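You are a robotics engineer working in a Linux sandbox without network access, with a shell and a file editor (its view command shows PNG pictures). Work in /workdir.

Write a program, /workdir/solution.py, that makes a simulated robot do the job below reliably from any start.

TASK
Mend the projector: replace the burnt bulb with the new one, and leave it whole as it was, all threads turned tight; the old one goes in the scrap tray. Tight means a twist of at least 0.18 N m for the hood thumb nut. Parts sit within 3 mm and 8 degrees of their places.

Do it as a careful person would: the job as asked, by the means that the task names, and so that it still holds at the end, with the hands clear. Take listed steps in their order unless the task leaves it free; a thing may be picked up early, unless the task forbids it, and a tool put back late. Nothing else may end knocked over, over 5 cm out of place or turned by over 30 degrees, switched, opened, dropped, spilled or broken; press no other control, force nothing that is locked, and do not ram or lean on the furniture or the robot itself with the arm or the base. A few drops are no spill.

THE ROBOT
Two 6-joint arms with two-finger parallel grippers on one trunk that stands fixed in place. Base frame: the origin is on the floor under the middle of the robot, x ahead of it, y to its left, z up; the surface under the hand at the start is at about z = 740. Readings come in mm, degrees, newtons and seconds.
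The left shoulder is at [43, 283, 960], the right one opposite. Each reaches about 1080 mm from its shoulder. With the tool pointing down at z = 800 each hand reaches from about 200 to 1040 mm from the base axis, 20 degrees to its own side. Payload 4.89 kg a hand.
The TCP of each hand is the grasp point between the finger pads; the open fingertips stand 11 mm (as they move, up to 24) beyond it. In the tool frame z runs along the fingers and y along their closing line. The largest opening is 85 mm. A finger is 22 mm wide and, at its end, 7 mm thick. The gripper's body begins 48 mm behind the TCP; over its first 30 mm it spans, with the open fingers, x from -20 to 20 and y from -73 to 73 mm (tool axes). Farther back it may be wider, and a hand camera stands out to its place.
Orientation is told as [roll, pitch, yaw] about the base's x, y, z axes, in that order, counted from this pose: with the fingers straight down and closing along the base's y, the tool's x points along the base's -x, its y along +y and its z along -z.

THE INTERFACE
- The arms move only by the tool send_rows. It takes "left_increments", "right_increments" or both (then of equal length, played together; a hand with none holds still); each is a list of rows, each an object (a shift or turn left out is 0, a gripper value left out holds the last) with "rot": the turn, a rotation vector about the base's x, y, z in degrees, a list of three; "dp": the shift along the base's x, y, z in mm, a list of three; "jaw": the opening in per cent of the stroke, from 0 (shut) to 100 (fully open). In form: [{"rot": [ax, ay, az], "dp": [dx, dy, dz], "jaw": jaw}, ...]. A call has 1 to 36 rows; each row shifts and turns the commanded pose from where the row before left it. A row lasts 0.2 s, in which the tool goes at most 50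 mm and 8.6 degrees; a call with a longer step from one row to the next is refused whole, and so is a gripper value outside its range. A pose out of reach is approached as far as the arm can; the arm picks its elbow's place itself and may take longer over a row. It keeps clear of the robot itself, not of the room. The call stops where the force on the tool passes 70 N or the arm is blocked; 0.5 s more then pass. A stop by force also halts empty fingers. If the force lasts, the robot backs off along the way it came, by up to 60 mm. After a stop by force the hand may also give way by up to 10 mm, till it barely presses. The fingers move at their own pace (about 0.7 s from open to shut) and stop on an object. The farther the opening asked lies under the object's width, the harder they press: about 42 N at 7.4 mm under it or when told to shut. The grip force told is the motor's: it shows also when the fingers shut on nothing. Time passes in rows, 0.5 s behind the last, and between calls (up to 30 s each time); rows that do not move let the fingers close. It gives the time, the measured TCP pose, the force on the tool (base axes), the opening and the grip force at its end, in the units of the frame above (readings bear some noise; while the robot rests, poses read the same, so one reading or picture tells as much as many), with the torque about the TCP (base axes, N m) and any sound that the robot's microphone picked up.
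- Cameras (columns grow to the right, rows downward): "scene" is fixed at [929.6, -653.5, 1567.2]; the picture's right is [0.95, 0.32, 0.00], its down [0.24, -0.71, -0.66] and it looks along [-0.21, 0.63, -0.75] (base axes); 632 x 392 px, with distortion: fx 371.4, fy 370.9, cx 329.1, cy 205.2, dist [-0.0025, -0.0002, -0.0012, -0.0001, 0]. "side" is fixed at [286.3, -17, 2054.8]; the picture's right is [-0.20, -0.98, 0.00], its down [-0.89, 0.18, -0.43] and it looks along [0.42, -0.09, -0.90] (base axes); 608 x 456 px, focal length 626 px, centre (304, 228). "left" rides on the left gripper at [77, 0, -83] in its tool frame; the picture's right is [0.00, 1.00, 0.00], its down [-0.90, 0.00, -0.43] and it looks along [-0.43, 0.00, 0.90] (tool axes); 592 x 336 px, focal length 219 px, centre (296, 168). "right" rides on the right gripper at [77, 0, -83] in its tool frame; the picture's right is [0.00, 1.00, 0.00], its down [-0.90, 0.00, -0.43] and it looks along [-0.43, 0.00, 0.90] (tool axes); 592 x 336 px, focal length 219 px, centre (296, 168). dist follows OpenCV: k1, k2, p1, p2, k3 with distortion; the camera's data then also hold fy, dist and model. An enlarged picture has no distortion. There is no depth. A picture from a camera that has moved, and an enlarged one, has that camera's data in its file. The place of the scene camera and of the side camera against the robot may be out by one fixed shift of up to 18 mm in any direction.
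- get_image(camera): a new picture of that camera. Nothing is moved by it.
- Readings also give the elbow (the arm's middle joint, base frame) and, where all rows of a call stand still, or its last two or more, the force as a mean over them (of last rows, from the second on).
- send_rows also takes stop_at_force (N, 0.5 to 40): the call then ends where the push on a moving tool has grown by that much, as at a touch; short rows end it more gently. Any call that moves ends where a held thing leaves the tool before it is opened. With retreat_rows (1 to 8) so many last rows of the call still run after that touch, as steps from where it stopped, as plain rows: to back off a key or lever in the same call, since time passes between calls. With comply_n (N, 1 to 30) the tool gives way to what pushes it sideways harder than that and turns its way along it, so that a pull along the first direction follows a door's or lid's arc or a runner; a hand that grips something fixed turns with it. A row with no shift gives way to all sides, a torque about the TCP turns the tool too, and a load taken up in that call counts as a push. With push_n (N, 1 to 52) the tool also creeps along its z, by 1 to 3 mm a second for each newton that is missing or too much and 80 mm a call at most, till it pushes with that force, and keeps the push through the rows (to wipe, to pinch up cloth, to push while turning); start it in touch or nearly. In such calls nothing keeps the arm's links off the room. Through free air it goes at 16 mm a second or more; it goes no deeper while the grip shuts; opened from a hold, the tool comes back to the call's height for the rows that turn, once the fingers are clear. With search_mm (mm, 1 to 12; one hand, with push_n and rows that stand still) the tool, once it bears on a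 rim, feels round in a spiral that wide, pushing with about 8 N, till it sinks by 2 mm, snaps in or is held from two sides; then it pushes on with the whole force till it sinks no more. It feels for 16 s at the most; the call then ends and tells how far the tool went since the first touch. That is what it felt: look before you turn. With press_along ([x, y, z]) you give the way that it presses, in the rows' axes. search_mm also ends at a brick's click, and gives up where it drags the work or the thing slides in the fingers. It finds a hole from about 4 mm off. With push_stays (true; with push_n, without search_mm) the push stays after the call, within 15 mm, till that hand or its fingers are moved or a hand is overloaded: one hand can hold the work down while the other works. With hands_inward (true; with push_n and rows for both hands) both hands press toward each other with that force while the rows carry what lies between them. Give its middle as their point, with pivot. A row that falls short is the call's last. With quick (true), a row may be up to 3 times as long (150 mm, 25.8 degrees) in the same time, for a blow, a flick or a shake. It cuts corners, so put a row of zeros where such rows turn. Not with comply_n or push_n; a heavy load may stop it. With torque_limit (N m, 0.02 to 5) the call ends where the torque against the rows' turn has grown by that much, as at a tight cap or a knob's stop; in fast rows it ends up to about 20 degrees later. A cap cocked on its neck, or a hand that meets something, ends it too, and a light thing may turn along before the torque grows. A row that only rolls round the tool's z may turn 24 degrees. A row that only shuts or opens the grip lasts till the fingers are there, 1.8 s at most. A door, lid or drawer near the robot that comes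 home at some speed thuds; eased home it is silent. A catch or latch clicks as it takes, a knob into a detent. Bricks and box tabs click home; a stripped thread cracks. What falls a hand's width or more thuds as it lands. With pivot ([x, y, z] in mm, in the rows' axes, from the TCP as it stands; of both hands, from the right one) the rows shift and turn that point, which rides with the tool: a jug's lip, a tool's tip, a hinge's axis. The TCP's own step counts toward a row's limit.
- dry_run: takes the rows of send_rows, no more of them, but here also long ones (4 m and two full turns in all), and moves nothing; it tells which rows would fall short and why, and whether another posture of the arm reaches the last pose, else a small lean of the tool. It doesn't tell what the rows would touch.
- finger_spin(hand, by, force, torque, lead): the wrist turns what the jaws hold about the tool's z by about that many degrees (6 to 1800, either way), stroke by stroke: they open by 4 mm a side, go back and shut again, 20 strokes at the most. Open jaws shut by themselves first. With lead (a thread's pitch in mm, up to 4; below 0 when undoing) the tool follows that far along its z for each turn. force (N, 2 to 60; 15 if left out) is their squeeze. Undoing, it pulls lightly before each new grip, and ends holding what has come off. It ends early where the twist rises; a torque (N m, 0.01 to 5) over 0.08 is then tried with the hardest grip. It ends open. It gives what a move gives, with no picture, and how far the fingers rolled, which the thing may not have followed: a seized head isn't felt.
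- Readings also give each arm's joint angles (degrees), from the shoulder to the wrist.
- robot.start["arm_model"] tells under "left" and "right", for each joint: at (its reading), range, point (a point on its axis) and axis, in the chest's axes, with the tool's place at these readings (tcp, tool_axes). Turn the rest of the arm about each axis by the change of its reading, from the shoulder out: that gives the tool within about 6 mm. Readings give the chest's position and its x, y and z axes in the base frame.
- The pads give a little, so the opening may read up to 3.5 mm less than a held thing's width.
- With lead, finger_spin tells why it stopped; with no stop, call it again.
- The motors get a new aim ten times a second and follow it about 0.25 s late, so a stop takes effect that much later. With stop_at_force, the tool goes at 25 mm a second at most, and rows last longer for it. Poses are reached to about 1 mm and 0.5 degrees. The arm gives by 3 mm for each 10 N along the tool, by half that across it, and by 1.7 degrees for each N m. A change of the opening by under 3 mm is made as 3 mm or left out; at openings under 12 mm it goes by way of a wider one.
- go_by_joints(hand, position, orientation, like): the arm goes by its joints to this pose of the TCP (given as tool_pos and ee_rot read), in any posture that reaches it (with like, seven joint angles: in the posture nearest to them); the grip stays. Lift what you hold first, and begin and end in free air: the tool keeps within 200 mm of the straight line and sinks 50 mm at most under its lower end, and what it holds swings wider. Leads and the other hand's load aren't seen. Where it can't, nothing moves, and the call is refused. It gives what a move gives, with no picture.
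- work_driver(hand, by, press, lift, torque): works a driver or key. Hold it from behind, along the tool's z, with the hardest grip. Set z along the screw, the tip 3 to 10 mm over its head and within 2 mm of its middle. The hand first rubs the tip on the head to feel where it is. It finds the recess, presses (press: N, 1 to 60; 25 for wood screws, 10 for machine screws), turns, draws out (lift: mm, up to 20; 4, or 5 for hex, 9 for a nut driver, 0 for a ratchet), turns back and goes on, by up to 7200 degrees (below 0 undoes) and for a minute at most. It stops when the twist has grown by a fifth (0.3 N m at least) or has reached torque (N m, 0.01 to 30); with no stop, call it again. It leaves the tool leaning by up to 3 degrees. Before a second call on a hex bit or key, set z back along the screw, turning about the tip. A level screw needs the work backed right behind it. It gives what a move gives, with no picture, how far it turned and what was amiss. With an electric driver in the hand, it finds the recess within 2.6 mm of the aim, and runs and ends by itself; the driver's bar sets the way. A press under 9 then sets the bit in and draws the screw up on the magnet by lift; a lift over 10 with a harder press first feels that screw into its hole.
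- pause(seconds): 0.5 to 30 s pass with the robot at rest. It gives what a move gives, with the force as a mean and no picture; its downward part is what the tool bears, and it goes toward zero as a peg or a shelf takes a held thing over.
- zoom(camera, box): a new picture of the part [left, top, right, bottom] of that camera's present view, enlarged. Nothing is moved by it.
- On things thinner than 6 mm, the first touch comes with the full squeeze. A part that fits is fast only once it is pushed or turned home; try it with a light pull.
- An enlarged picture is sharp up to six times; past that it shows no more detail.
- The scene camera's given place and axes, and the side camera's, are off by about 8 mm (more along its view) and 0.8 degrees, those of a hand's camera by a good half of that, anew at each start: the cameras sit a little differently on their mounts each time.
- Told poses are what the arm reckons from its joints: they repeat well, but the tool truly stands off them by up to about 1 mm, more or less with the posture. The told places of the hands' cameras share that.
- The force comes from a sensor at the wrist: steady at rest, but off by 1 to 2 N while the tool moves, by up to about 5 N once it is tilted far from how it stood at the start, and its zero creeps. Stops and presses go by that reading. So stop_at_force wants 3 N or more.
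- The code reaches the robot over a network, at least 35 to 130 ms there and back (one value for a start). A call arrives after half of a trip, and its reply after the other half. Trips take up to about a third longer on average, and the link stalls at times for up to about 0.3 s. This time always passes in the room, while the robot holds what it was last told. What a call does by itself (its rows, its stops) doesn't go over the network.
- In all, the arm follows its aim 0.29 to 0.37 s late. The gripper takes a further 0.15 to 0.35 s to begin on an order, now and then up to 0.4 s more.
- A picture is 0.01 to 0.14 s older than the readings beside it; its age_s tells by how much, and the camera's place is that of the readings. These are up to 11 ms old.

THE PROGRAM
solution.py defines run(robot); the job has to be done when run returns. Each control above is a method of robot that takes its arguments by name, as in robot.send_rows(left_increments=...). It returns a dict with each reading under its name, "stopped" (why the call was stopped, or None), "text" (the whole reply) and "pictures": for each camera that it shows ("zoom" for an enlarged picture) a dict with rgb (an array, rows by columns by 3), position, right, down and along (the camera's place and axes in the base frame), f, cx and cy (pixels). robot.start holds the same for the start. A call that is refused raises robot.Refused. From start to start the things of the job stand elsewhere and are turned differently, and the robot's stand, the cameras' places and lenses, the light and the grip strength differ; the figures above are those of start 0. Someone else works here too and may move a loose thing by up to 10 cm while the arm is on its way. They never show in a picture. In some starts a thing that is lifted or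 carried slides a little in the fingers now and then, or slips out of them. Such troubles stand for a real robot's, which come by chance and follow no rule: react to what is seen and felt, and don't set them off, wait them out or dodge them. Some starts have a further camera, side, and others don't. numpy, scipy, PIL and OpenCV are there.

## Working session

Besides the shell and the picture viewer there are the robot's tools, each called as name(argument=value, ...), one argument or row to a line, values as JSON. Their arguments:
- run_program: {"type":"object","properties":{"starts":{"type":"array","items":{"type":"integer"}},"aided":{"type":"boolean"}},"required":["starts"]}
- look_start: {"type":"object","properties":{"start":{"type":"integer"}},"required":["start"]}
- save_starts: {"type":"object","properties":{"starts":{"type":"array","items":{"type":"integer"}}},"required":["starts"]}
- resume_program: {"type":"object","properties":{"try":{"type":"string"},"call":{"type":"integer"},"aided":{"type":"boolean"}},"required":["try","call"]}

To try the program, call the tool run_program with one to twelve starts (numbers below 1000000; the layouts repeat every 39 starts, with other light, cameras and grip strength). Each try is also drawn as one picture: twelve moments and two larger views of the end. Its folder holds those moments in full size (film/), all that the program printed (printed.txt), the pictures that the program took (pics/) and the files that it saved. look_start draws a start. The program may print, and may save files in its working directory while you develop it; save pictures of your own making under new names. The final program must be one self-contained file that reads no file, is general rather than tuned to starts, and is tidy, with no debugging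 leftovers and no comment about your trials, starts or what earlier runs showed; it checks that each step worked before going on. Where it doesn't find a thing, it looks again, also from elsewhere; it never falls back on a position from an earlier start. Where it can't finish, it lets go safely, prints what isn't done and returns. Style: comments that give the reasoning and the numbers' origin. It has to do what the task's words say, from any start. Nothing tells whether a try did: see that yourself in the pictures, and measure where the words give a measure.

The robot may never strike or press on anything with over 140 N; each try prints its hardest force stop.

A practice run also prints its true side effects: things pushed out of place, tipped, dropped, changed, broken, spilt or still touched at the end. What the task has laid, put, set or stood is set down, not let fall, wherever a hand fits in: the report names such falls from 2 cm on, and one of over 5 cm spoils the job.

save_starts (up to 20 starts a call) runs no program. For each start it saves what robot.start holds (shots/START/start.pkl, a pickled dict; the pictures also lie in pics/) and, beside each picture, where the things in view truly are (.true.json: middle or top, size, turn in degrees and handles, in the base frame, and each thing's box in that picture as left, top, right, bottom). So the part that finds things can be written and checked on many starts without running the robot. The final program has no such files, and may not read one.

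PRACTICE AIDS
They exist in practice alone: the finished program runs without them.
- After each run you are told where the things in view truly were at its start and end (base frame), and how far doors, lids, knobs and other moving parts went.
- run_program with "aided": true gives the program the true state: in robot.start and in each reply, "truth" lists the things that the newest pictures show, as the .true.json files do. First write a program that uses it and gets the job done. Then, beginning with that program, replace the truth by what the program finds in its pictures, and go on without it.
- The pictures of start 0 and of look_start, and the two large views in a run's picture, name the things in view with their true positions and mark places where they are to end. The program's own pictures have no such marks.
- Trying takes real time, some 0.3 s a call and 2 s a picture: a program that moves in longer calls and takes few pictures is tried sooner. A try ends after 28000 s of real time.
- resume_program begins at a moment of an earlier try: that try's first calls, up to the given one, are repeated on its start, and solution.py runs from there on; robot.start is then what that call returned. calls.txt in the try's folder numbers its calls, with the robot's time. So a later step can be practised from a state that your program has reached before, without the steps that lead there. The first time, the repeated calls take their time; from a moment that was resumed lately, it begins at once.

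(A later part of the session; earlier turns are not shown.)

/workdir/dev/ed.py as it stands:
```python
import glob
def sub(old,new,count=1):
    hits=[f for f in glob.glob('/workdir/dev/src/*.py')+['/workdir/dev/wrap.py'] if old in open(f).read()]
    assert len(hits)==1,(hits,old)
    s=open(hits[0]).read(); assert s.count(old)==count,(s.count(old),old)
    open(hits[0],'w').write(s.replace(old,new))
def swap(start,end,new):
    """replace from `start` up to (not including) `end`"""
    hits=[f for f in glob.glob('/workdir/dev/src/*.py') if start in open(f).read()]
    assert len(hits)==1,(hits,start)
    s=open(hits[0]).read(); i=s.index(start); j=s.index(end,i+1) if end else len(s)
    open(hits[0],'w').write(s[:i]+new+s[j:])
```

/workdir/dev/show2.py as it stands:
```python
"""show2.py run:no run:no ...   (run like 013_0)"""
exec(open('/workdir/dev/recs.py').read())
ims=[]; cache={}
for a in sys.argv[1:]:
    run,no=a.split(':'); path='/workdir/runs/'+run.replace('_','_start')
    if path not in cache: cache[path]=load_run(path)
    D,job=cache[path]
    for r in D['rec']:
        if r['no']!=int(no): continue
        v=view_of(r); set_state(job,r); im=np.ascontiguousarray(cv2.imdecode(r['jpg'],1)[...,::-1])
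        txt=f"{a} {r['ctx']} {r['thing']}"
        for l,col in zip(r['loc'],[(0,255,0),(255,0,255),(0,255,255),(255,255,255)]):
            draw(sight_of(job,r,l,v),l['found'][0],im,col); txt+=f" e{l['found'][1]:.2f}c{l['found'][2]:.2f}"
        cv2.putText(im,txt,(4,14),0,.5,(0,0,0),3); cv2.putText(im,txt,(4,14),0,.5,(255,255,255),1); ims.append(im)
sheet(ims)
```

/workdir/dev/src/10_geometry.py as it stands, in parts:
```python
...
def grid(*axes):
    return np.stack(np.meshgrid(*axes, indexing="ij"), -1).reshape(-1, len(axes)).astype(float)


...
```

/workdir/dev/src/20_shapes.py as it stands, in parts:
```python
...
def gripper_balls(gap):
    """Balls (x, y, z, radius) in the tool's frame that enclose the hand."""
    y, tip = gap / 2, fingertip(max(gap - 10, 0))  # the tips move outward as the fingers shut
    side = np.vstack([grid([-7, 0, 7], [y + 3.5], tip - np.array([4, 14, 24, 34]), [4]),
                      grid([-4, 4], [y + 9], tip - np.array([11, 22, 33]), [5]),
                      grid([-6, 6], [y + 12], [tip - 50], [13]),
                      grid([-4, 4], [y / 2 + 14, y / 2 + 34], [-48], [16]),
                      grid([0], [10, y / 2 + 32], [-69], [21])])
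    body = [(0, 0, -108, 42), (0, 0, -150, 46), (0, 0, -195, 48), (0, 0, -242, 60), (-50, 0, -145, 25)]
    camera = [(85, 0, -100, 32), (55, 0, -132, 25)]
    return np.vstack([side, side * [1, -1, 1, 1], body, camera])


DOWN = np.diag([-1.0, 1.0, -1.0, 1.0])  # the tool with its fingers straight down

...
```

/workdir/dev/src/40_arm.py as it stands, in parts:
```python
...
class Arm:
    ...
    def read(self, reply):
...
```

View /workdir/tmp/show.png

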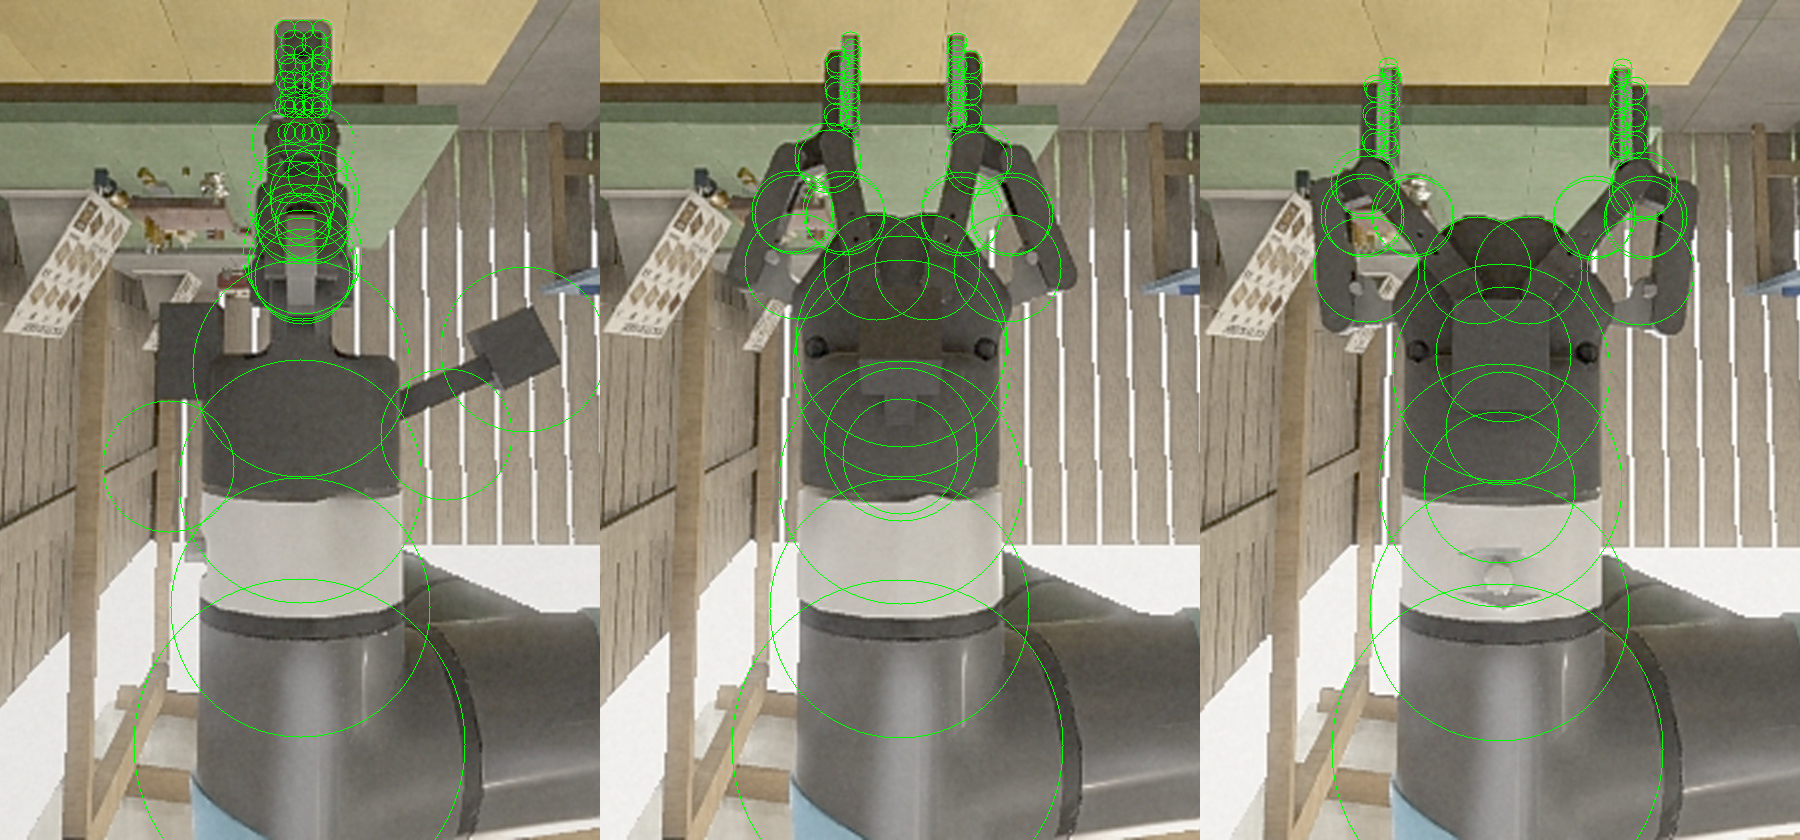

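```bash
cd /workdir && python3 - <<'EOF'
exec(open('/workdir/dev/ed.py').read())
swap('''                      grid([-6, 6], [y + 12], [tip - 50], [13]),''','DOWN = np.diag','''                      grid([-5, 5], [y + 11, y + 21], [tip - 51], [13]),
                      grid([-4, 4], [y / 2 + 14, y / 2 + 37], [-48], [16]),
                      grid([0], [10, y / 4 + 46], [-69], [21])])
    body = [(0, 0, -108, 42), (0, 0, -150, 46), (0, 0, -195, 48), (0, 0, -242, 60)]
    camera = [(83, 0, -100, 30), (55, 0, -120, 18)]
    block = grid([-42], [-6, 6], [-95, -111], [18])  # opposite the camera
    return np.vstack([side, side * [1, -1, 1, 1], body, camera, block])


''')
EOF
dev/lg 013_start7 515 540 a | grep -v '> ' | cut -c1-140 | tail -16;  dev/lg 013_start7 884 940 a | grep -v '> ' | cut -c1-160 | head -32; for s in 0 1 2 3 4 7 9 17; do grep -A25 '> press_home' runs/013_start$s/log.txt | grep -m1 'inspect new bulb' | sed 's/  */ /g' | cut -c1-130; done
```

```text
 518 . 277 l 6 [730.5 202.3 855.6] [-0.7 -0.1 15.1] F [-0.2 -0.1 0.9] Tz -0.01 g 24.8 
 518 < measure_grip new bulb None [730.4 201.8 796.4] tilt0 b75 err [-0.5 0. 1.4] truetilt 0
 520 . 279 l 3 [730.5 202.3 855.6] [-0.7 -0.1 15.1] F [-0.2 0. 1.] Tz -0.02 g 24.8 
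 521 . 280 l 3 [730.5 202.3 855.7] [-0.7 -0.1 15.1] F [0. 0. 1.3] Tz -0.02 g 24.8 
 523 . 281 l 4 {'stop_at_force': 4.5} [729.4 201.9 849.8] [-0.4 -0.4 15.1] F [-0.6 0.1 1.2] Tz -0.01 g 24.8 
 526 . 282 l 22 {'stop_at_force': 3.5} [729.6 201.8 833.6] [-0.4 -0.4 15.1] F [-0.2 0.2 1.7] Tz 0.0 g 24.8 row 16 (left hand): FORCE
 528 . 283 l 3 [729.7 201.8 833.5] [-0.4 -0.4 15.1] F [-0.6 0.3 4.8] Tz 0.0 g 24.8 
 529 . 284 l 3 [729.8 201.7 833.5] [-0.4 -0.4 15.1] F [-1.9 0.3 9.1] Tz -0.01 g 24.8 
 530 . 285 l 3 [729.7 201.9 833.4] [-0.5 -0.5 15.1] F [-1.3 -0.6 12.7] Tz 0.0 g 24.8 
 532 . 286 l 3 [729.9 201.6 833.3] [-0.3 -0.4 15.1] F [-3.6 0.5 17.] Tz 0.0 g 24.8 
 533 . 287 l 3 [729.5 202. 832.5] [-0.3 -0.4 15.1] F [-4.7 1. 19.4] Tz 0.02 g 24.8 snap
 535 . 288 l 5 [729.4 202. 832.5] [-0.3 -0.4 15.1] F [-0.3 -0.1 3.3] Tz 0.02 g 24.8 
 536 . 289 l 3 [729.7 202. 831.7] [-0.3 -0.5 15.1] F [-0.1 -0.3 1.2] Tz -0.01 g 35.2 
 539 . 290 l 7 [729. 202.3 889.1] [-0.3 -0.4 15.1] F [-0.6 0.2 0.7] Tz -0.01 g 35.2 
 539 < inspect new bulb True [729. 201.7 774.8] tilt0 b75 err [-1.1 -0.4 2.8] truetilt 0
## 539 Setback: the new bulb does not sit right.
 886 . 490 l 13 {'stop_at_force': 5} [697.6 389.9 767.] [0.2 0.1 14.8] F [-0.2 0.1 0.9] Tz -0.01 g 36.0 
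 886 < inspect thumb nut True [696.9 390.2 740.2] tilt0 b0 err [-4.1 -0.8 0.2] truetilt 180
 888 . 492 l 3 [697.6 389.9 767.1] [-0.2 -0.2 14.8] F [-0.5 0.4 0.8] Tz -0.03 g 25.6 
 890 . 493 l 7 {'stop_at_force': 15} [697.4 389.7 787.3] [-0.2 -0.2 14.8] F [-0.7 0. 0.3] Tz -0.03 g 25.6 
 890 < measure_grip thumb nut None [700.5 391.1 754.8] tilt0 b-0 err [0.5 0.1 -5.2] truetilt 180
 893 . 495 l 7 [696.7 389.3 923.8] [-0.2 -0.2 14.8] F [-0.3 0.8 0.7] Tz -0.03 g 25.6 
 895 . 496 l 7 [750.4 255.3 923.2] [0.1 0. 0.4] F [-0.4 1.1 0.4] Tz -0.04 g 25.6 
 895 < measure_grip thumb nut None [750.6 255.7 894.5] tilt0 b-14 err [-3.4 0.6 -1.5] truetilt 180
 896 . 498 l 3 [753.1 255.7 919.7] [-0.2 -0.3 0.4] F [-0.6 0.1 1.2] Tz -0.02 g 25.6 
 899 . 499 l 10 [754.2 255.2 919.4] [-0.1 -0.3 162.5] F [0.4 0.6 0.4] Tz -0.02 g 25.6 
 900 . 500 l 3 [754.1 255.2 919.5] [-0.1 -0.3 162.5] F [0.3 0.8 0.6] Tz -0.01 g 25.6 
 902 . 501 l 4 {'stop_at_force': 4.5} [754.1 256.4 913.8] [-0.1 -0.3 162.5] F [0.1 -0.4 0.6] Tz -0.01 g 25.6 
 905 . 502 l 22 {'stop_at_force': 3.5} [753.9 256.4 906.1] [-0.1 -0.3 162.5] F [-0.2 0.3 2.2] Tz -0.01 g 25.6 row 10 (left hand): FORCE
 906 . 503 l 3 [753.9 256.1 911.9] [-0.1 -0.3 162.5] F [-0.8 0.6 0.1] Tz -0.03 g 25.6 
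 906 < measure_grip thumb nut None [747.7 258. 875.5] tilt0 b148 err [-3.2 1. -9.5] truetilt 180
 908 . 505 l 3 [760.4 253.5 912.1] [-0.5 -0.1 162.5] F [-1.1 0.1 1.] Tz -0.03 g 25.6 
 910 . 506 l 14 {'stop_at_force': 3.5} [760.4 253.7 906.3] [-0.5 -0.2 162.5] F [-0.4 0.3 1.7] Tz 0.0 g 25.6 row 9 (left hand): FORCE
 915 . 507 l 21 {'torque_limit': 0.2, 'push_n': 4} [745.8 256.8 906.] [-0.3 -0.1 -9.] F [-1.4 0.4 3.6] Tz -0.01 g 25.6 
 920 . 508 l 21 {'torque_limit': 0.2, 'push_n': 4} [759.9 257.9 906.1] [-0.4 0. -163.8] F [-0.4 1.8 4.1] Tz -0.03 g 25.6 
 921 . 509 l 2 [754.1 256. 899.5] [0. 0.3 -164.] F [-0.2 0.9 1.3] Tz -0.01 g 35.6 thud
 925 . 510 l 17 [754.1 255.9 899.9] [0.2 0.1 162.3] F [-0.3 0.9 1.] Tz -0.03 g 35.6 
 927 . 511 l 3 [754.1 255.9 900.] [0.2 0.1 162.3] F [-0.3 0.8 1.1] Tz -0.02 g 16.8 
 929 . 512 l 3 [754.1 255.9 900.] [0.2 0.1 162.3] F [-0.4 0.7 0.9] Tz -0.02 g 35.6 
 931 . 513 l 7 [753.5 255.8 951.2] [0.2 0.1 162.3] F [-0.7 0. 0.7] Tz -0.03 g 35.6 
## 931 Setback: the fingers did not close on the thumb nut.
 932 . 514 l 1 [753.5 255.7 951.1] [0.2 0.1 162.3] F [-0.6 0. 0.7] Tz -0.03 g 85.2 
 934 . 515 l 3 [753.6 255.6 957.3] [0.2 0.1 162.3] F [-0.3 1.1 0.3] Tz -0.03 g 85.2 
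 939 . 516 l 22 [729.6 201.9 956.7] [0. -0.1 0.] F [-0.5 0.7 0.5] Tz -0.03 g 85.2 
 939 < inspect projector True [730.2 201.5 740.2] tilt0 b-0 err [-0.1 -0.5 0.2] truetilt 0
## 939 Setback: a stud was not made out.
 939 < inspect projector True [730.2 201.5 740.2] tilt0 b-0 err [-0.2 -0.5 0.2] truetilt 0
## 939 Setback: a stud was not made out.
 659 < inspect new bulb True [829.9 52. 773.9] tilt0 b75 err [-0.2 0. 1.9] truetilt 0 cpu0.4
 572 < inspect new bulb True [879.1 201.8 773.6] tilt0 b105 err [-0.9 -0.1 1.6] truetilt 0 cpu0.4
 609 < inspect new bulb True [829.5 151.9 773.5] tilt0 b60 err [-0.5 -0.3 1.5] truetilt 0 cpu0.5
 690 < inspect new bulb True [829.5 251.9 774.3] tilt0 b105 err [-0.7 -0.2 2.3] truetilt 0 cpu0.5
 594 < inspect new bulb True [879.7 201.7 773.1] tilt0 b105 err [-0.5 -0.3 1.1] truetilt 0 cpu0.5
 539 < inspect new bulb True [729. 201.7 774.8] tilt0 b75 err [-1.1 -0.4 2.8] truetilt 0 cpu0.5
 672 < inspect new bulb True [879.4 151.8 773.4] tilt0 b165 err [-0.7 -0.1 1.4] truetilt 0 cpu0.5
 759 < inspect new bulb True [878.9 101.5 773.9] tilt0 b60 err [-1.2 -0.7 1.9] truetilt 0 cpu0.5
```

```bash
cd /workdir && dev/lg 013_start7 172 200 | head -12; dev/lg 013_start1 822 850 a | head -14 | cut -c1-140; python3 dev/show2.py 013_7:488 013_7:491 013_7:494 013_7:497 013_7:519 013_7:291
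```

```text
## 175 Setback: the thumb nut slipped out of the fingers.
 175 > seek thumb nut
 181 locate 99 [6. 6. 0. 0. 0. 0.] -> [-1.1 -0.7 0. 0. 0. 0.] e0.78 c1.00
 181 < inspect thumb nut True [699.4 391. 740.2] tilt0 b0 err [-1.6 0. 0.2] truetilt 180
 181 < spot thumb nut None [699.4 391. 740.2] tilt0 b0 err [-1.6 0. 0.2] truetilt 180 cpu2.6
 181 > set_aside thumb nut
 181 <plan thumb nut left grip0 -> [570. 150. 740.2] tilt0 b2
 181 > take left thumb nut [0. 0. 27.1] tilt180 b165
 190 locate 103 [15. 15. 0. 0. 0. 0.] -> [0. 0. 0. 0. 0. 0.] e0.89 c0.77
 190 < inspect thumb nut True [706.1 147.8 867.2] tilt0 b0 err [0.1 -0.2 0.2] truetilt 0
 195 locate 106 [4. 4. 0. 0. 0. 0.] -> [-0.1 -0.1 0. 0. 0. 0.] e1.00 c0.93
 195 < inspect thumb nut True [706.2 147.9 867.2] tilt0 b0 err [0.2 -0.1 0.2] truetilt 0
 822 . 434 l 7 {'stop_at_force': 15} [830.9 379.7 786.] [0. 0.1 11.9] F [0.5 -1.1 -2.4] Tz -0.03 g 25.6 
 822 locate 435 [6. 1.4 9. 0. 0. 0.] -> [0.7 -0.5 -1. 0. 0. 0.] e1.00 c0.97
 822 locate 435 [9. 1.4 12. 1. 20. 1.] -> [1.8 -0.3 -2.4 0.8 3.9 0.] e0.93 c1.00
 822 < measure_grip thumb nut None [830.7 379.7 760.3] tilt0 b12 err [-0.3 0.7 0.3] truetilt 0
 824 . 436 l 7 [830.9 379.4 916.] [0. 0.1 12.] F [0.2 -1.3 -2.1] Tz -0.01 g 16.3 row 7 (left hand): the held thing left the tool; the comman
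## 827 Setback: the thumb nut slipped out of the fingers.
 827 > seek thumb nut
 829 . 438 l 5 [830.7 379.1 1039.2] [0. 0.1 12.] F [0.5 -1. -2.1] Tz -0.02 g 16.3 
 831 . 439 l 4 [830.7 379. 1039.1] [0. 0.1 0.] F [0.5 -1. -2.2] Tz -0.02 g 16.3 
 833 . 440 l 3 [830.7 379. 1039.1] [0. 0.1 0.] F [0.5 -1. -2.] Tz -0.02 g 85.1 
 833 locate 442 [6. 6. 0. 0. 0. 0.] -> [-0.8 0.8 0. 0. 0. 0.] e0.90 c1.00
 833 < inspect thumb nut True [829.8 378. 739.3] tilt0 b-0 err [-0.2 0. -0.7] truetilt 0
 833 < spot thumb nut None [829.8 378. 739.3] tilt0 b-0 err [-0.2 0. -0.7] truetilt 0 cpu2.7
 833 > mount thumb nut
```

View /workdir/tmp/show.png

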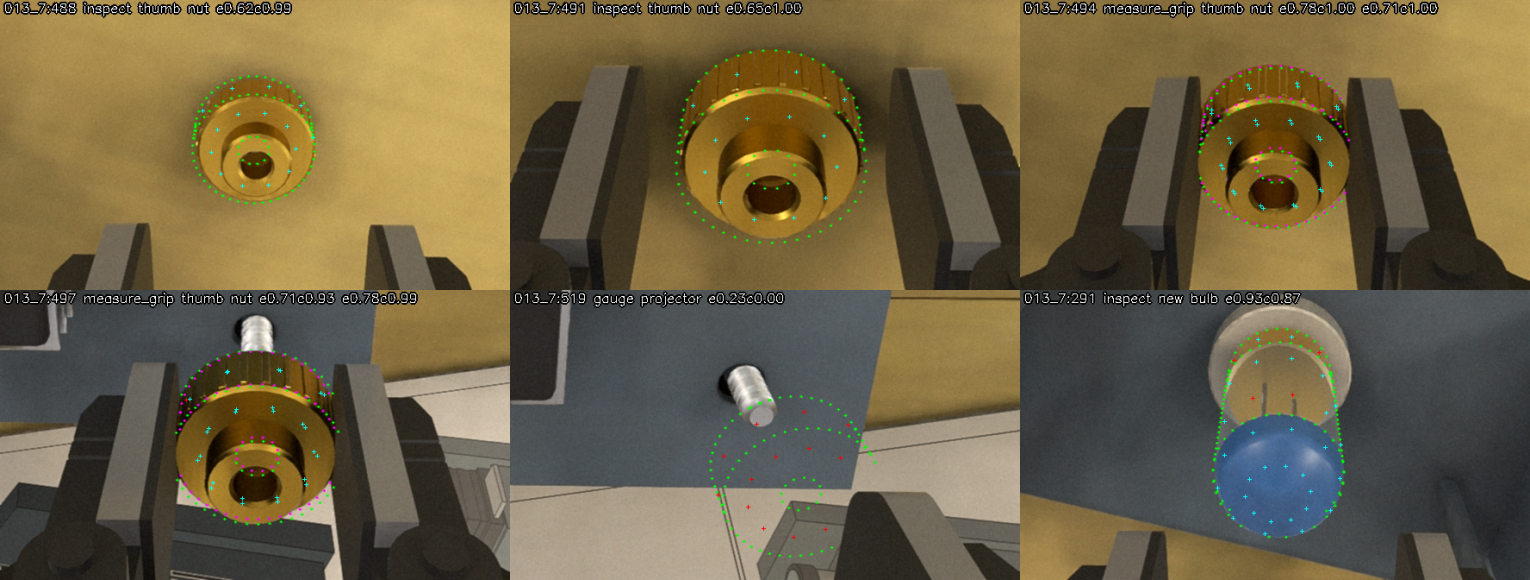

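```bash
cd /workdir/dev; wc -l src/*; cat src/00_head.py src/10_geometry.py src/20_shapes.py
```

```text
   10 src/00_head.py
  193 src/10_geometry.py
  236 src/20_shapes.py
  198 src/30_vision.py
  162 src/40_arm.py
  314 src/50_bench.py
  170 src/60_hands.py
  259 src/70_job.py
 1542 total
"""Mends the slide projector: the burnt bulb is replaced and laid in the scrap tray.

The order is the leaflet's.  Both thumb nuts, the hood and the glass chimney come off
and are stood on the table; the burnt bulb is pulled out and scrapped; the new one is
stood up, taken from above and pressed in till it snaps; then chimney, hood and nuts
go back, and the nuts are turned tight.

Everything is found with the two hand cameras, which are first calibrated on their own
fingers.  A part is looked at before it is gripped, in the fingers, and after it is let go.
"""
import collections

import cv2
import numpy as np
from scipy.spatial.transform import Rotation

# ------------------------------------------------------------------------------
# Geometry.  Poses are 4 x 4 matrices (or stacks of them), in mm and degrees.
# ------------------------------------------------------------------------------

X, Y, Z = np.eye(3)
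inv, norm = np.linalg.inv, np.linalg.norm


def shift(offset):
    offset = np.asarray(offset, float)
    pose = np.tile(np.eye(4), offset.shape[:-1] + (1, 1))
    pose[..., :3, 3] = offset
    return pose


def turn(axis, degrees=1.0):
    vector = np.asarray(degrees, float)[..., None] * axis
    pose = shift(0 * vector)
    matrix = Rotation.from_rotvec(vector.reshape(-1, 3), degrees=True).as_matrix()
    pose[..., :3, :3] = matrix.reshape(vector.shape + (3,))
    return pose


def put(pose, points):
    """Rows of points given in the frame `pose`, told in the frame that it stands in."""
    return points @ np.swapaxes(pose[..., :3, :3], -1, -2) + pose[..., None, :3, 3]


def place(pose):
    return pose[..., :3, 3]


def axis_of(pose):
    return pose[..., :3, 2]


def about(point, rotation):
    return shift(point) @ rotation @ shift(-np.asarray(point))


def rotation_between(start, end):
    return Rotation.from_matrix(end[:3, :3] @ start[:3, :3].T).as_rotvec(degrees=True)


def bearing(vector):
    return np.degrees(np.arctan2(vector[..., 1], vector[..., 0]))


def wrap(degrees):
    return (degrees + 180) % 360 - 180


def angle_between(a, b):
    return np.degrees(np.arctan2(norm(np.cross(a, b), axis=-1), (a * b).sum(-1)))


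def swing(a, b):
    """The shortest turn that brings direction a to direction b."""
    across = np.cross(a, b)
    return turn(across / (norm(across, axis=-1, keepdims=True) + 1e-12), angle_between(a, b))


def around(reach, step):
    """Values `step` apart that cover -reach to reach, with 0 among them."""
    count = np.ceil(reach / step)
    return step * np.arange(-count, count + 1)


def grid(*axes):
    return np.stack(np.meshgrid(*axes, indexing="ij"), -1).reshape(-1, len(axes)).astype(float)


class Shape:
    """Model of a rigid thing, for seeing it and for keeping clear of it.

    It has solids (boxes and upright cylinders), points on its sharp edges,
    points on the profile of its round walls, and spots of known colour.
    """

    def __init__(self, step, slack=0.4):
        self.step = step  # spacing of the first grid of a search for it, mm
        self.slack = slack  # how far its true edges may lie from these, mm
        self.solids = []
        self.edges = np.zeros((0, 6))  # point, tangent
        self.walls = np.zeros((0, 3))  # radius, z, slope of the outward normal
        self.spots = np.zeros((0, 4))  # point, index of the colour

    def solid(self, low, high, rounded=False):
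        low, high = np.array(low, float), np.array(high, float)
        self.solids.append(((low + high) / 2, abs(high - low) / 2, rounded))

    def line(self, *corners):
        for a, b in zip(np.array(corners[:-1], float), np.array(corners[1:], float)):
            count = max(3, round(norm(b - a) / (0.6 * self.step)))
            share = (np.arange(count)[:, None] + 0.5) / count
            tangents = np.tile((b - a) / norm(b - a), (count, 1))
            self.edges = np.vstack([self.edges, np.c_[a + share * (b - a), tangents]])

    def rectangle(self, x0, x1, y0, y1, z):
        self.line((x0, y0, z), (x1, y0, z), (x1, y1, z), (x0, y1, z), (x0, y0, z))

    def ring(self, radius, z, at=(0, 0)):
        count = max(12, round(2 * np.pi * radius / (0.6 * self.step)))
        axes = turn(Z, np.arange(count) * 360 / count)[:, :3]
        points = np.r_[at, z] + radius * axes[..., 0]
        self.edges = np.vstack([self.edges, np.c_[points, axes[..., 1]]])

    def cylinder(self, radius, low, high, colour=None):
        self.solid((-radius, -radius, low), (radius, radius, high), rounded=True)
        heights = np.arange(low + 1, high - 0.5, 0.6 * self.step)
        self.walls = np.vstack([self.walls, grid([radius], heights, [0])])
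        if colour:
            self.paint_ring(colour, radius, (low + high) / 2)

    def dome(self, radius, low, high):
        """A top that is rounded off with the radius high - low."""
        slope, size = np.radians(np.arange(3, 88, 5)), high - low
        profile = np.c_[radius - size * (1 - np.cos(slope)), low + size * np.sin(slope), np.tan(slope)]
        self.walls = np.vstack([self.walls, profile])
        inner = radius - 0.3 * size
        self.solid((-inner, -inner, low), (inner, inner, high - 0.3 * size), rounded=True)

    def paint(self, colour, points):
        index = np.full(len(points), list(COLOURS).index(colour))
        self.spots = np.vstack([self.spots, np.c_[points, index]])

    def paint_ring(self, colour, radius, z):
        self.paint(colour, z * Z + radius * turn(Z, np.arange(10) * 36)[:, :3, 0])

    def outline(self, eye):
        """Points and tangents of the edges and of the walls' contours as seen from eye."""
        radius, z, slope = np.tile(self.walls, (2, 1)).T
        # A wall's contour lies where its normal is square to the line of sight.
        cos = (radius - slope * (eye[..., 2] - z)) / (norm(eye[..., :2], axis=-1) + 1e-6)
        angle = np.radians(bearing(eye)) + np.repeat([1, -1], len(self.walls)) * np.arccos(cos.clip(-1, 1))
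        c, s = np.cos(angle), np.sin(angle)
        contour = np.stack([radius * c, radius * s, z + 0 * c], -1)
        tangents = np.cross(np.stack([c, s, slope + 0 * c], -1), eye - contour)
        tangents /= norm(tangents, axis=-1, keepdims=True) + 1e-9
        edges = np.broadcast_to(self.edges, eye.shape[:-2] + self.edges.shape)
        points = np.concatenate([edges[..., :3], contour], -2)
        real = np.concatenate([np.ones(edges.shape[:-1], bool), abs(cos) < 1], -1)
        return points, np.concatenate([edges[..., 3:], tangents], -2), real & ~self.hides(points, eye)

    def hides(self, points, eye, grown=-0.1):
        """Which points have a solid between them and the eye; shrunk, so that its own skin shows."""
        sight = eye - points + 1e-9
        hidden = np.zeros(sight.shape[:-1], bool)
        for middle, half, rounded in self.solids:
            start, half = points - middle, half + grown
            a, b = (-half - start) / sight, (half - start) / sight
            near, far = np.minimum(a, b), np.maximum(a, b)
            enter = np.maximum(np.maximum(near[..., 0], near[..., 1]), near[..., 2].clip(min=0))
            leave = np.minimum(np.minimum(far[..., 0], far[..., 1]), far[..., 2].clip(max=1))
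            hit = enter < leave
            if rounded:
                start, way = start[..., :2], sight[..., :2]
                nearest = np.clip(-(start * way).sum(-1) / (way * way).sum(-1), enter, leave)
                hit &= norm(start + nearest[..., None] * way, axis=-1) < half[0]
            hidden |= hit
        return hidden

    def distance(self, points):
        """How far each point is from the nearest solid (0 inside one)."""
        least = np.full(points.shape[:-1], np.inf)
        for middle, half, rounded in self.solids:
            out = abs(points - middle)
            if rounded:
                out[..., 0], out[..., 1] = norm(out[..., :2], axis=-1), 0
            least = np.minimum(least, norm((out - half).clip(min=0), axis=-1))
        return least

    def spacing(self):
        """Steps of a search: three shifts, and three turns that move its ends about as far."""
        return np.repeat([self.step, np.degrees(2 * self.step / np.ptp(self.edges[:, :3], axis=0).max())], 3)

    def skin(self, step):
        """Points all over the solids, at most about `step` apart."""
        points = []
        for middle, half, rounded in self.solids:
            cube = grid(*[np.linspace(-1, 1, 2 * int(np.ceil(h / step)) + 1) for h in half])
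            cube = cube[abs(cube).max(1) == 1]
            if rounded:
                cube[:, :2] /= norm(cube[:, :2], axis=1, keepdims=True).clip(min=1)
            points.append(middle + half * cube)
        return np.vstack(points)


# ------------------------------------------------------------------------------
# What the things look like.  Sizes were measured on the parts in close pictures.
# Each thing's z is its axis, counted from its foot.
# ------------------------------------------------------------------------------

def ramp(value, none, full):
    return np.clip((value - none) / (full - none), 0, 1)


# Each camera's colours are scaled so that the table comes out as WOOD.  How well a pixel then
# suits a colour is judged from its brightness, log(red / blue) and log(red / green).
WOOD = np.array([146.0, 123.0, 72.0])
COLOURS = {
    "wood": lambda light, warm, red: ramp(abs(warm - 0.75), 0.2, 0.12) * ramp(abs(red - 0.17), 0.12, 0.07),
    "brass": lambda light, warm, red: ramp(warm, 0.84, 1.0) * ramp(red, 0.6, 0.45),
    "red": lambda light, warm, red: ramp(red, 0.4, 0.6) * ramp(warm - red, 0.7, 0.45),
    "blue": lambda light, warm, red: ramp(warm, 0.05, -0.35),
    "slate": lambda light, warm, red: ramp(warm, 0.3, 0.05) * ramp(light, 150, 125),
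    "black": lambda light, warm, red: ramp(light, 95, 65) * ramp(warm, 0.7, 0.45),
    "soot": lambda light, warm, red: ramp(light, 95, 70) * ramp(warm, 1.1, 0.7),  # it mirrors the table
    "white": lambda light, warm, red: ramp(light, 70, 100) * ramp(abs(warm), 0.55, 0.4),
    "grey": lambda light, warm, red: ramp(abs(warm), 0.66, 0.56),  # glass on wood, too
}


def colour_maps(rgb):
    r, g, b = np.moveaxis(np.log(rgb), -1, 0)
    return np.array([suits(rgb.mean(2), r - b, r - g) for suits in COLOURS.values()])


# The projector's own frame: on the table under the socket, the lens towards -y.
DECK, HOOD_FOOT, HOOD_PLATE, STUD_TIP = 32, 33, 127, 139
STUDS = np.array([(-24, -54), (24, 54)])
TRAY_FLOOR, LEAFLET_LEAN = 4, 28.5


def projector_shape():
    shape = Shape(10, slack=0.8)
    shape.solid((-60, -207.5, 10), (60, 83, 27.3))  # the base, up to its rounded edge
    shape.solid((-55, -202, 0), (55, 78, DECK))
    shape.solid((-33, -149, DECK), (33, -76, 111.5))  # lens board and bellows
    shape.solid((-22, -202, 56), (22, -149, 100))  # lens
    shape.solid((-70, -88, 55), (70, -82.5, 103))  # slide carrier
    shape.line((-33, -149, 45), (-33, -149, 111.5), (33, -149, 111.5), (33, -149, 45))
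    for z in (10, 27.3):
        shape.rectangle(-60, 60, -207.5, 83, z)
    for side, (x, y) in zip((-1, 1), STUDS):
        wall = 75.5 * side  # an end wall of the lamp house
        shape.solid((-41, wall - 3 * side, DECK), (41, wall, 123.5))
        shape.line((-41, wall, DECK), (-41, wall, 123.5), (41, wall, 123.5), (41, wall, DECK))
        shape.solid((x - 3, y - 3, DECK), (x + 3, y + 3, STUD_TIP), rounded=True)
        shape.rectangle(40 * side, 70 * side, -88, -82.5, 103)
    shape.paint("slate", grid([-53, 53], np.linspace(-195, 70, 8), [DECK]))
    shape.paint("black", grid([-16, 0, 16], [-125, -110, -95], [112]))
    shape.paint("grey", grid([0], [-195, -165], [100]))
    return shape


def stud_shape():
    """The bright threaded end of a stud; z counts from the hood's plate, as a tight nut's does."""
    shape = Shape(1.2)
    shape.cylinder(3.0, 1, 10.5, "white")
    shape.ring(2.0, 12.2)
    shape.paint_ring("white", 1.2, 12.2)
    return shape


def nut_shape():
    shape = Shape(3)
    shape.cylinder(12.95, 7.2, 17, "brass")
    shape.solid((-8, -8, 0), (8, 8, 7.2), rounded=True)
    for radius, z in ((12.95, 17), (12.95, 7.2), (3.3, 17), (8, 0), (3.3, 0)):
        shape.ring(radius, z)
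    for radius, z in ((9, 17), (10.5, 7.2), (5.5, 0)):
        shape.paint_ring("brass", radius, z)
    return shape


def hood_shape():
    shape = Shape(8)
    shape.solid((-47, -78, 91), (47, 78, 93.7))
    shape.solid((-18, -18, 93.7), (18, 18, 112.5))  # the vent, which serves as the handle
    shape.rectangle(-47, 47, -78.2, 78.2, 93.7)
    shape.rectangle(-17.9, 17.9, -17.9, 17.9, 112.5)
    for side, stud in zip((-1, 1), STUDS):
        shape.solid((44 * side, -78, 0), (47 * side, 78, 93.7))
        shape.line((47 * side, 78.2, 93.7), (47 * side, 78.2, 0), (47 * side, -78.2, 0), (47 * side, -78.2, 93.7))
        shape.ring(3.9, 93.7, stud)
        shape.paint("slate", grid([36 * side], [-68, -34, 0, 34, 68], [93.7]))
        shape.paint("grey", grid([47 * side], [-66, 0, 66], [12, 82]))
    shape.paint("black", grid([-9, 9], [-9, 9], [112.5]))
    return shape


def closed_projector_shape():
    shape, hood = projector_shape(), hood_shape()
    shape.solids += [(middle + HOOD_FOOT * Z, half, rounded) for middle, half, rounded in hood.solids]
    shape.edges = np.vstack([shape.edges, hood.edges + HOOD_FOOT * np.eye(6)[2]])
    shape.spots = np.vstack([shape.spots, hood.spots + HOOD_FOOT * np.eye(4)[2]])
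    return shape


def chimney_shape():
    shape = Shape(5)
    shape.cylinder(21.6, 0, 75.3, "grey")
    shape.cylinder(21.75, 75.3, 79, "black")
    for radius, z in ((21.6, 0), (21.75, 75.3), (21.75, 79)):
        shape.ring(radius, z)
    shape.paint_ring("black", 16, 79)
    return shape


def bulb_shape(glass, cap):
    shape = Shape(4)
    shape.cylinder(8.5, 1.5, 10.6, "brass")
    shape.cylinder(12.3, 10.6, 20.2, "brass")
    shape.cylinder(12.5, 20.2, 39, glass)
    shape.cylinder(12.5, 39, 58.2, glass)
    shape.dome(12.5, 58.2, 68.3)
    for radius, z in ((7.4, 0.3), (12.3, 10.6), (12.5, 20.2)):
        shape.ring(radius, z)
    if cap != glass:
        shape.ring(12.5, 58.2)
    shape.paint_ring(cap, 11.5, 62)
    shape.paint_ring(cap, 6, 66)
    return shape


def tray_shape():
    shape = Shape(8, slack=1.3)  # its edges are rounded
    for side in (-1, 1):
        shape.solid((61 * side, -53, 0), (64 * side, 53, 26))
        shape.solid((-64, 50 * side, 0), (64, 53 * side, 26))
    shape.solid((-64, -53, 0), (64, 53, TRAY_FLOOR))
    for z in (2, 26):
        shape.rectangle(-64, 64, -53, 53, z)
    shape.paint("red", grid([-54, -18, 18, 54], [-44, 0, 44], [22]))
    return shape


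def leaflet_shape():
    """An A3 sheet that leans back on a stand, whose foot reaches 12 mm ahead of it."""
    shape, table = Shape(16, slack=4), turn(Y, -LEAFLET_LEAN)
    shape.solid((0, -210, 0), (0.2, 210, 298))
    shape.line((0, 210, 0), (0, 210, 298), (0, -210, 298), (0, -210, 0))
    shape.line(*put(table, grid([-12], [-210, 210], [0])))
    shape.paint("white", grid([0], [-198, 198], np.linspace(15, 280, 6)))
    shape.paint("grey", grid([0], np.linspace(-150, 150, 4), [15, 140, 280]))
    shape.paint("wood", put(table, grid([-45, 0, 45], [-235, 235], [0])))
    shape.paint("wood", put(table, grid([-35], np.linspace(-190, 190, 6), [0])))
    return shape


def fingertip(gap):
    """How far the fingertips stand beyond the TCP: the pads swing on links 57 mm long."""
    return np.sqrt(57.15 ** 2 - (gap / 2 - 5.5) ** 2) - 32.85


def finger_shape(gap):
    """The edges of both fingers, in the tool's frame."""
    shape, tip = Shape(2), fingertip(gap)
    for side in (-1, 1):
        def at(x, outward, back):
            return x, side * (gap / 2 + outward), tip - back

        shape.line(at(11, 1.6, 9), at(11, 1.6, 36.4))
        shape.line(at(11, 6.62, 9), at(11, 6.62, 36.4))
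        shape.line(at(-11, 0.07, 9), at(-11, 0.07, 30))
        for _ in range(2):  # the short cross edges alone tell the distance, so they count twice
            shape.line(at(11, 2, 37.43), at(11, 6.6, 37.43))
            shape.line(at(9.5, 1, 1.19), at(9.5, 6, 1.19))
        shape.paint("grey", [at(x, out, back) for x, out in ((11, 1), (11, 5.5), (-4, 0)) for back in (5, 20, 35)])
    return shape


def gripper_blocks(gap):
    """Corners of convex blocks that cover what the hand's own camera sees of the gripper."""
    y, tip = gap / 2, fingertip(gap)
    pad = grid([-11, 11], [y, y + 7], [tip - 38, tip])
    back = grid([-8, 8], [y + 7, y + 14], [tip - 45, tip - 5])
    inner = np.vstack([grid([-17, 17], [y + 1, y + 12], [tip - 42]), grid([-19, 19], [y / 2 + 6, y / 2 + 19], [-45])])
    outer = np.vstack([grid([-13, 13], [y + 12, y + 28], [tip - 46]), grid([-15, 15], [y / 2 + 15, y / 2 + 55], [-45])])
    palm = grid([-20, 20], [0, 20], [-47])
    return [block * [1, side, 1] for block in (pad, back, inner, outer, palm) for side in (-1, 1)]


def gripper_balls(gap):
    """Balls (x, y, z, radius) in the tool's frame that enclose the hand."""
    y, tip = gap / 2, fingertip(max(gap - 10, 0))  # the tips move outward as the fingers shut
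    side = np.vstack([grid([-7, 0, 7], [y + 3.5], tip - np.array([4, 14, 24, 34]), [4]),
                      grid([-4, 4], [y + 9], tip - np.array([11, 22, 33]), [5]),
                      grid([-5, 5], [y + 11, y + 21], [tip - 51], [13]),
                      grid([-4, 4], [y / 2 + 14, y / 2 + 37], [-48], [16]),
                      grid([0], [10, y / 4 + 46], [-69], [21])])
    body = [(0, 0, -108, 42), (0, 0, -150, 46), (0, 0, -195, 48), (0, 0, -242, 60)]
    camera = [(83, 0, -100, 30), (55, 0, -120, 18)]
    block = grid([-42], [-6, 6], [-95, -111], [18])  # opposite the camera
    return np.vstack([side, side * [1, -1, 1, 1], body, camera, block])


DOWN = np.diag([-1.0, 1.0, -1.0, 1.0])  # the tool with its fingers straight down


class Thing:
    """A thing on the table: its model, how it may be held, and where it is believed to be.

    tilts: the angles of its axis from upright at which it can lie on a flat top.
    girth: its size across the axis; width: the same where the fingers take it.
    grips: (angle of the tool from the axis, height on the axis, how far the tips go past that point).
    spins: into how many turns about its axis that look alike a full turn is split.
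    seat, lift: its pose on the projector, and how far it must rise to be clear of that.
    """

    def __init__(self, name, shape, height, girth=0, tilts=(0,), width=0, grips=(), spins=24, seat=None, lift=0):
        self.name, self.shape, self.width, self.lift = name, shape, width or girth, lift
        self.pose = self.lost_at = None
        self.seat = None if seat is None else shift(seat)
        self.middle = shift(height / 2 * Z)
        self.skin = shape.skin(2 * shape.step)
        self.radius = norm(self.skin - place(self.middle), axis=1).max()
        self.round = spins > 2
        self.spins = turn(Z, np.arange(spins) * 360 / spins)
        self.rests = [shift(abs(axis_of(turn(Y, tilt))) @ (girth / 2, 0, height / 2) * Z)
                      @ turn(Y, tilt) @ inv(self.middle) for tilt in tilts]
        self.grips = np.array([turn(Z, side) @ shift(level * Z) @ turn(Y, angle) @ DOWN
                               @ shift((past - fingertip(self.width)) * Z)
                               for lean, level, past in grips for angle in {lean, -lean}
                               for side in ((0,) if self.round else (0, 90))])

    def centre(self):
        return place(self.pose @ self.middle)

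    def tilt(self):
        return angle_between(axis_of(self.pose), Z)
```

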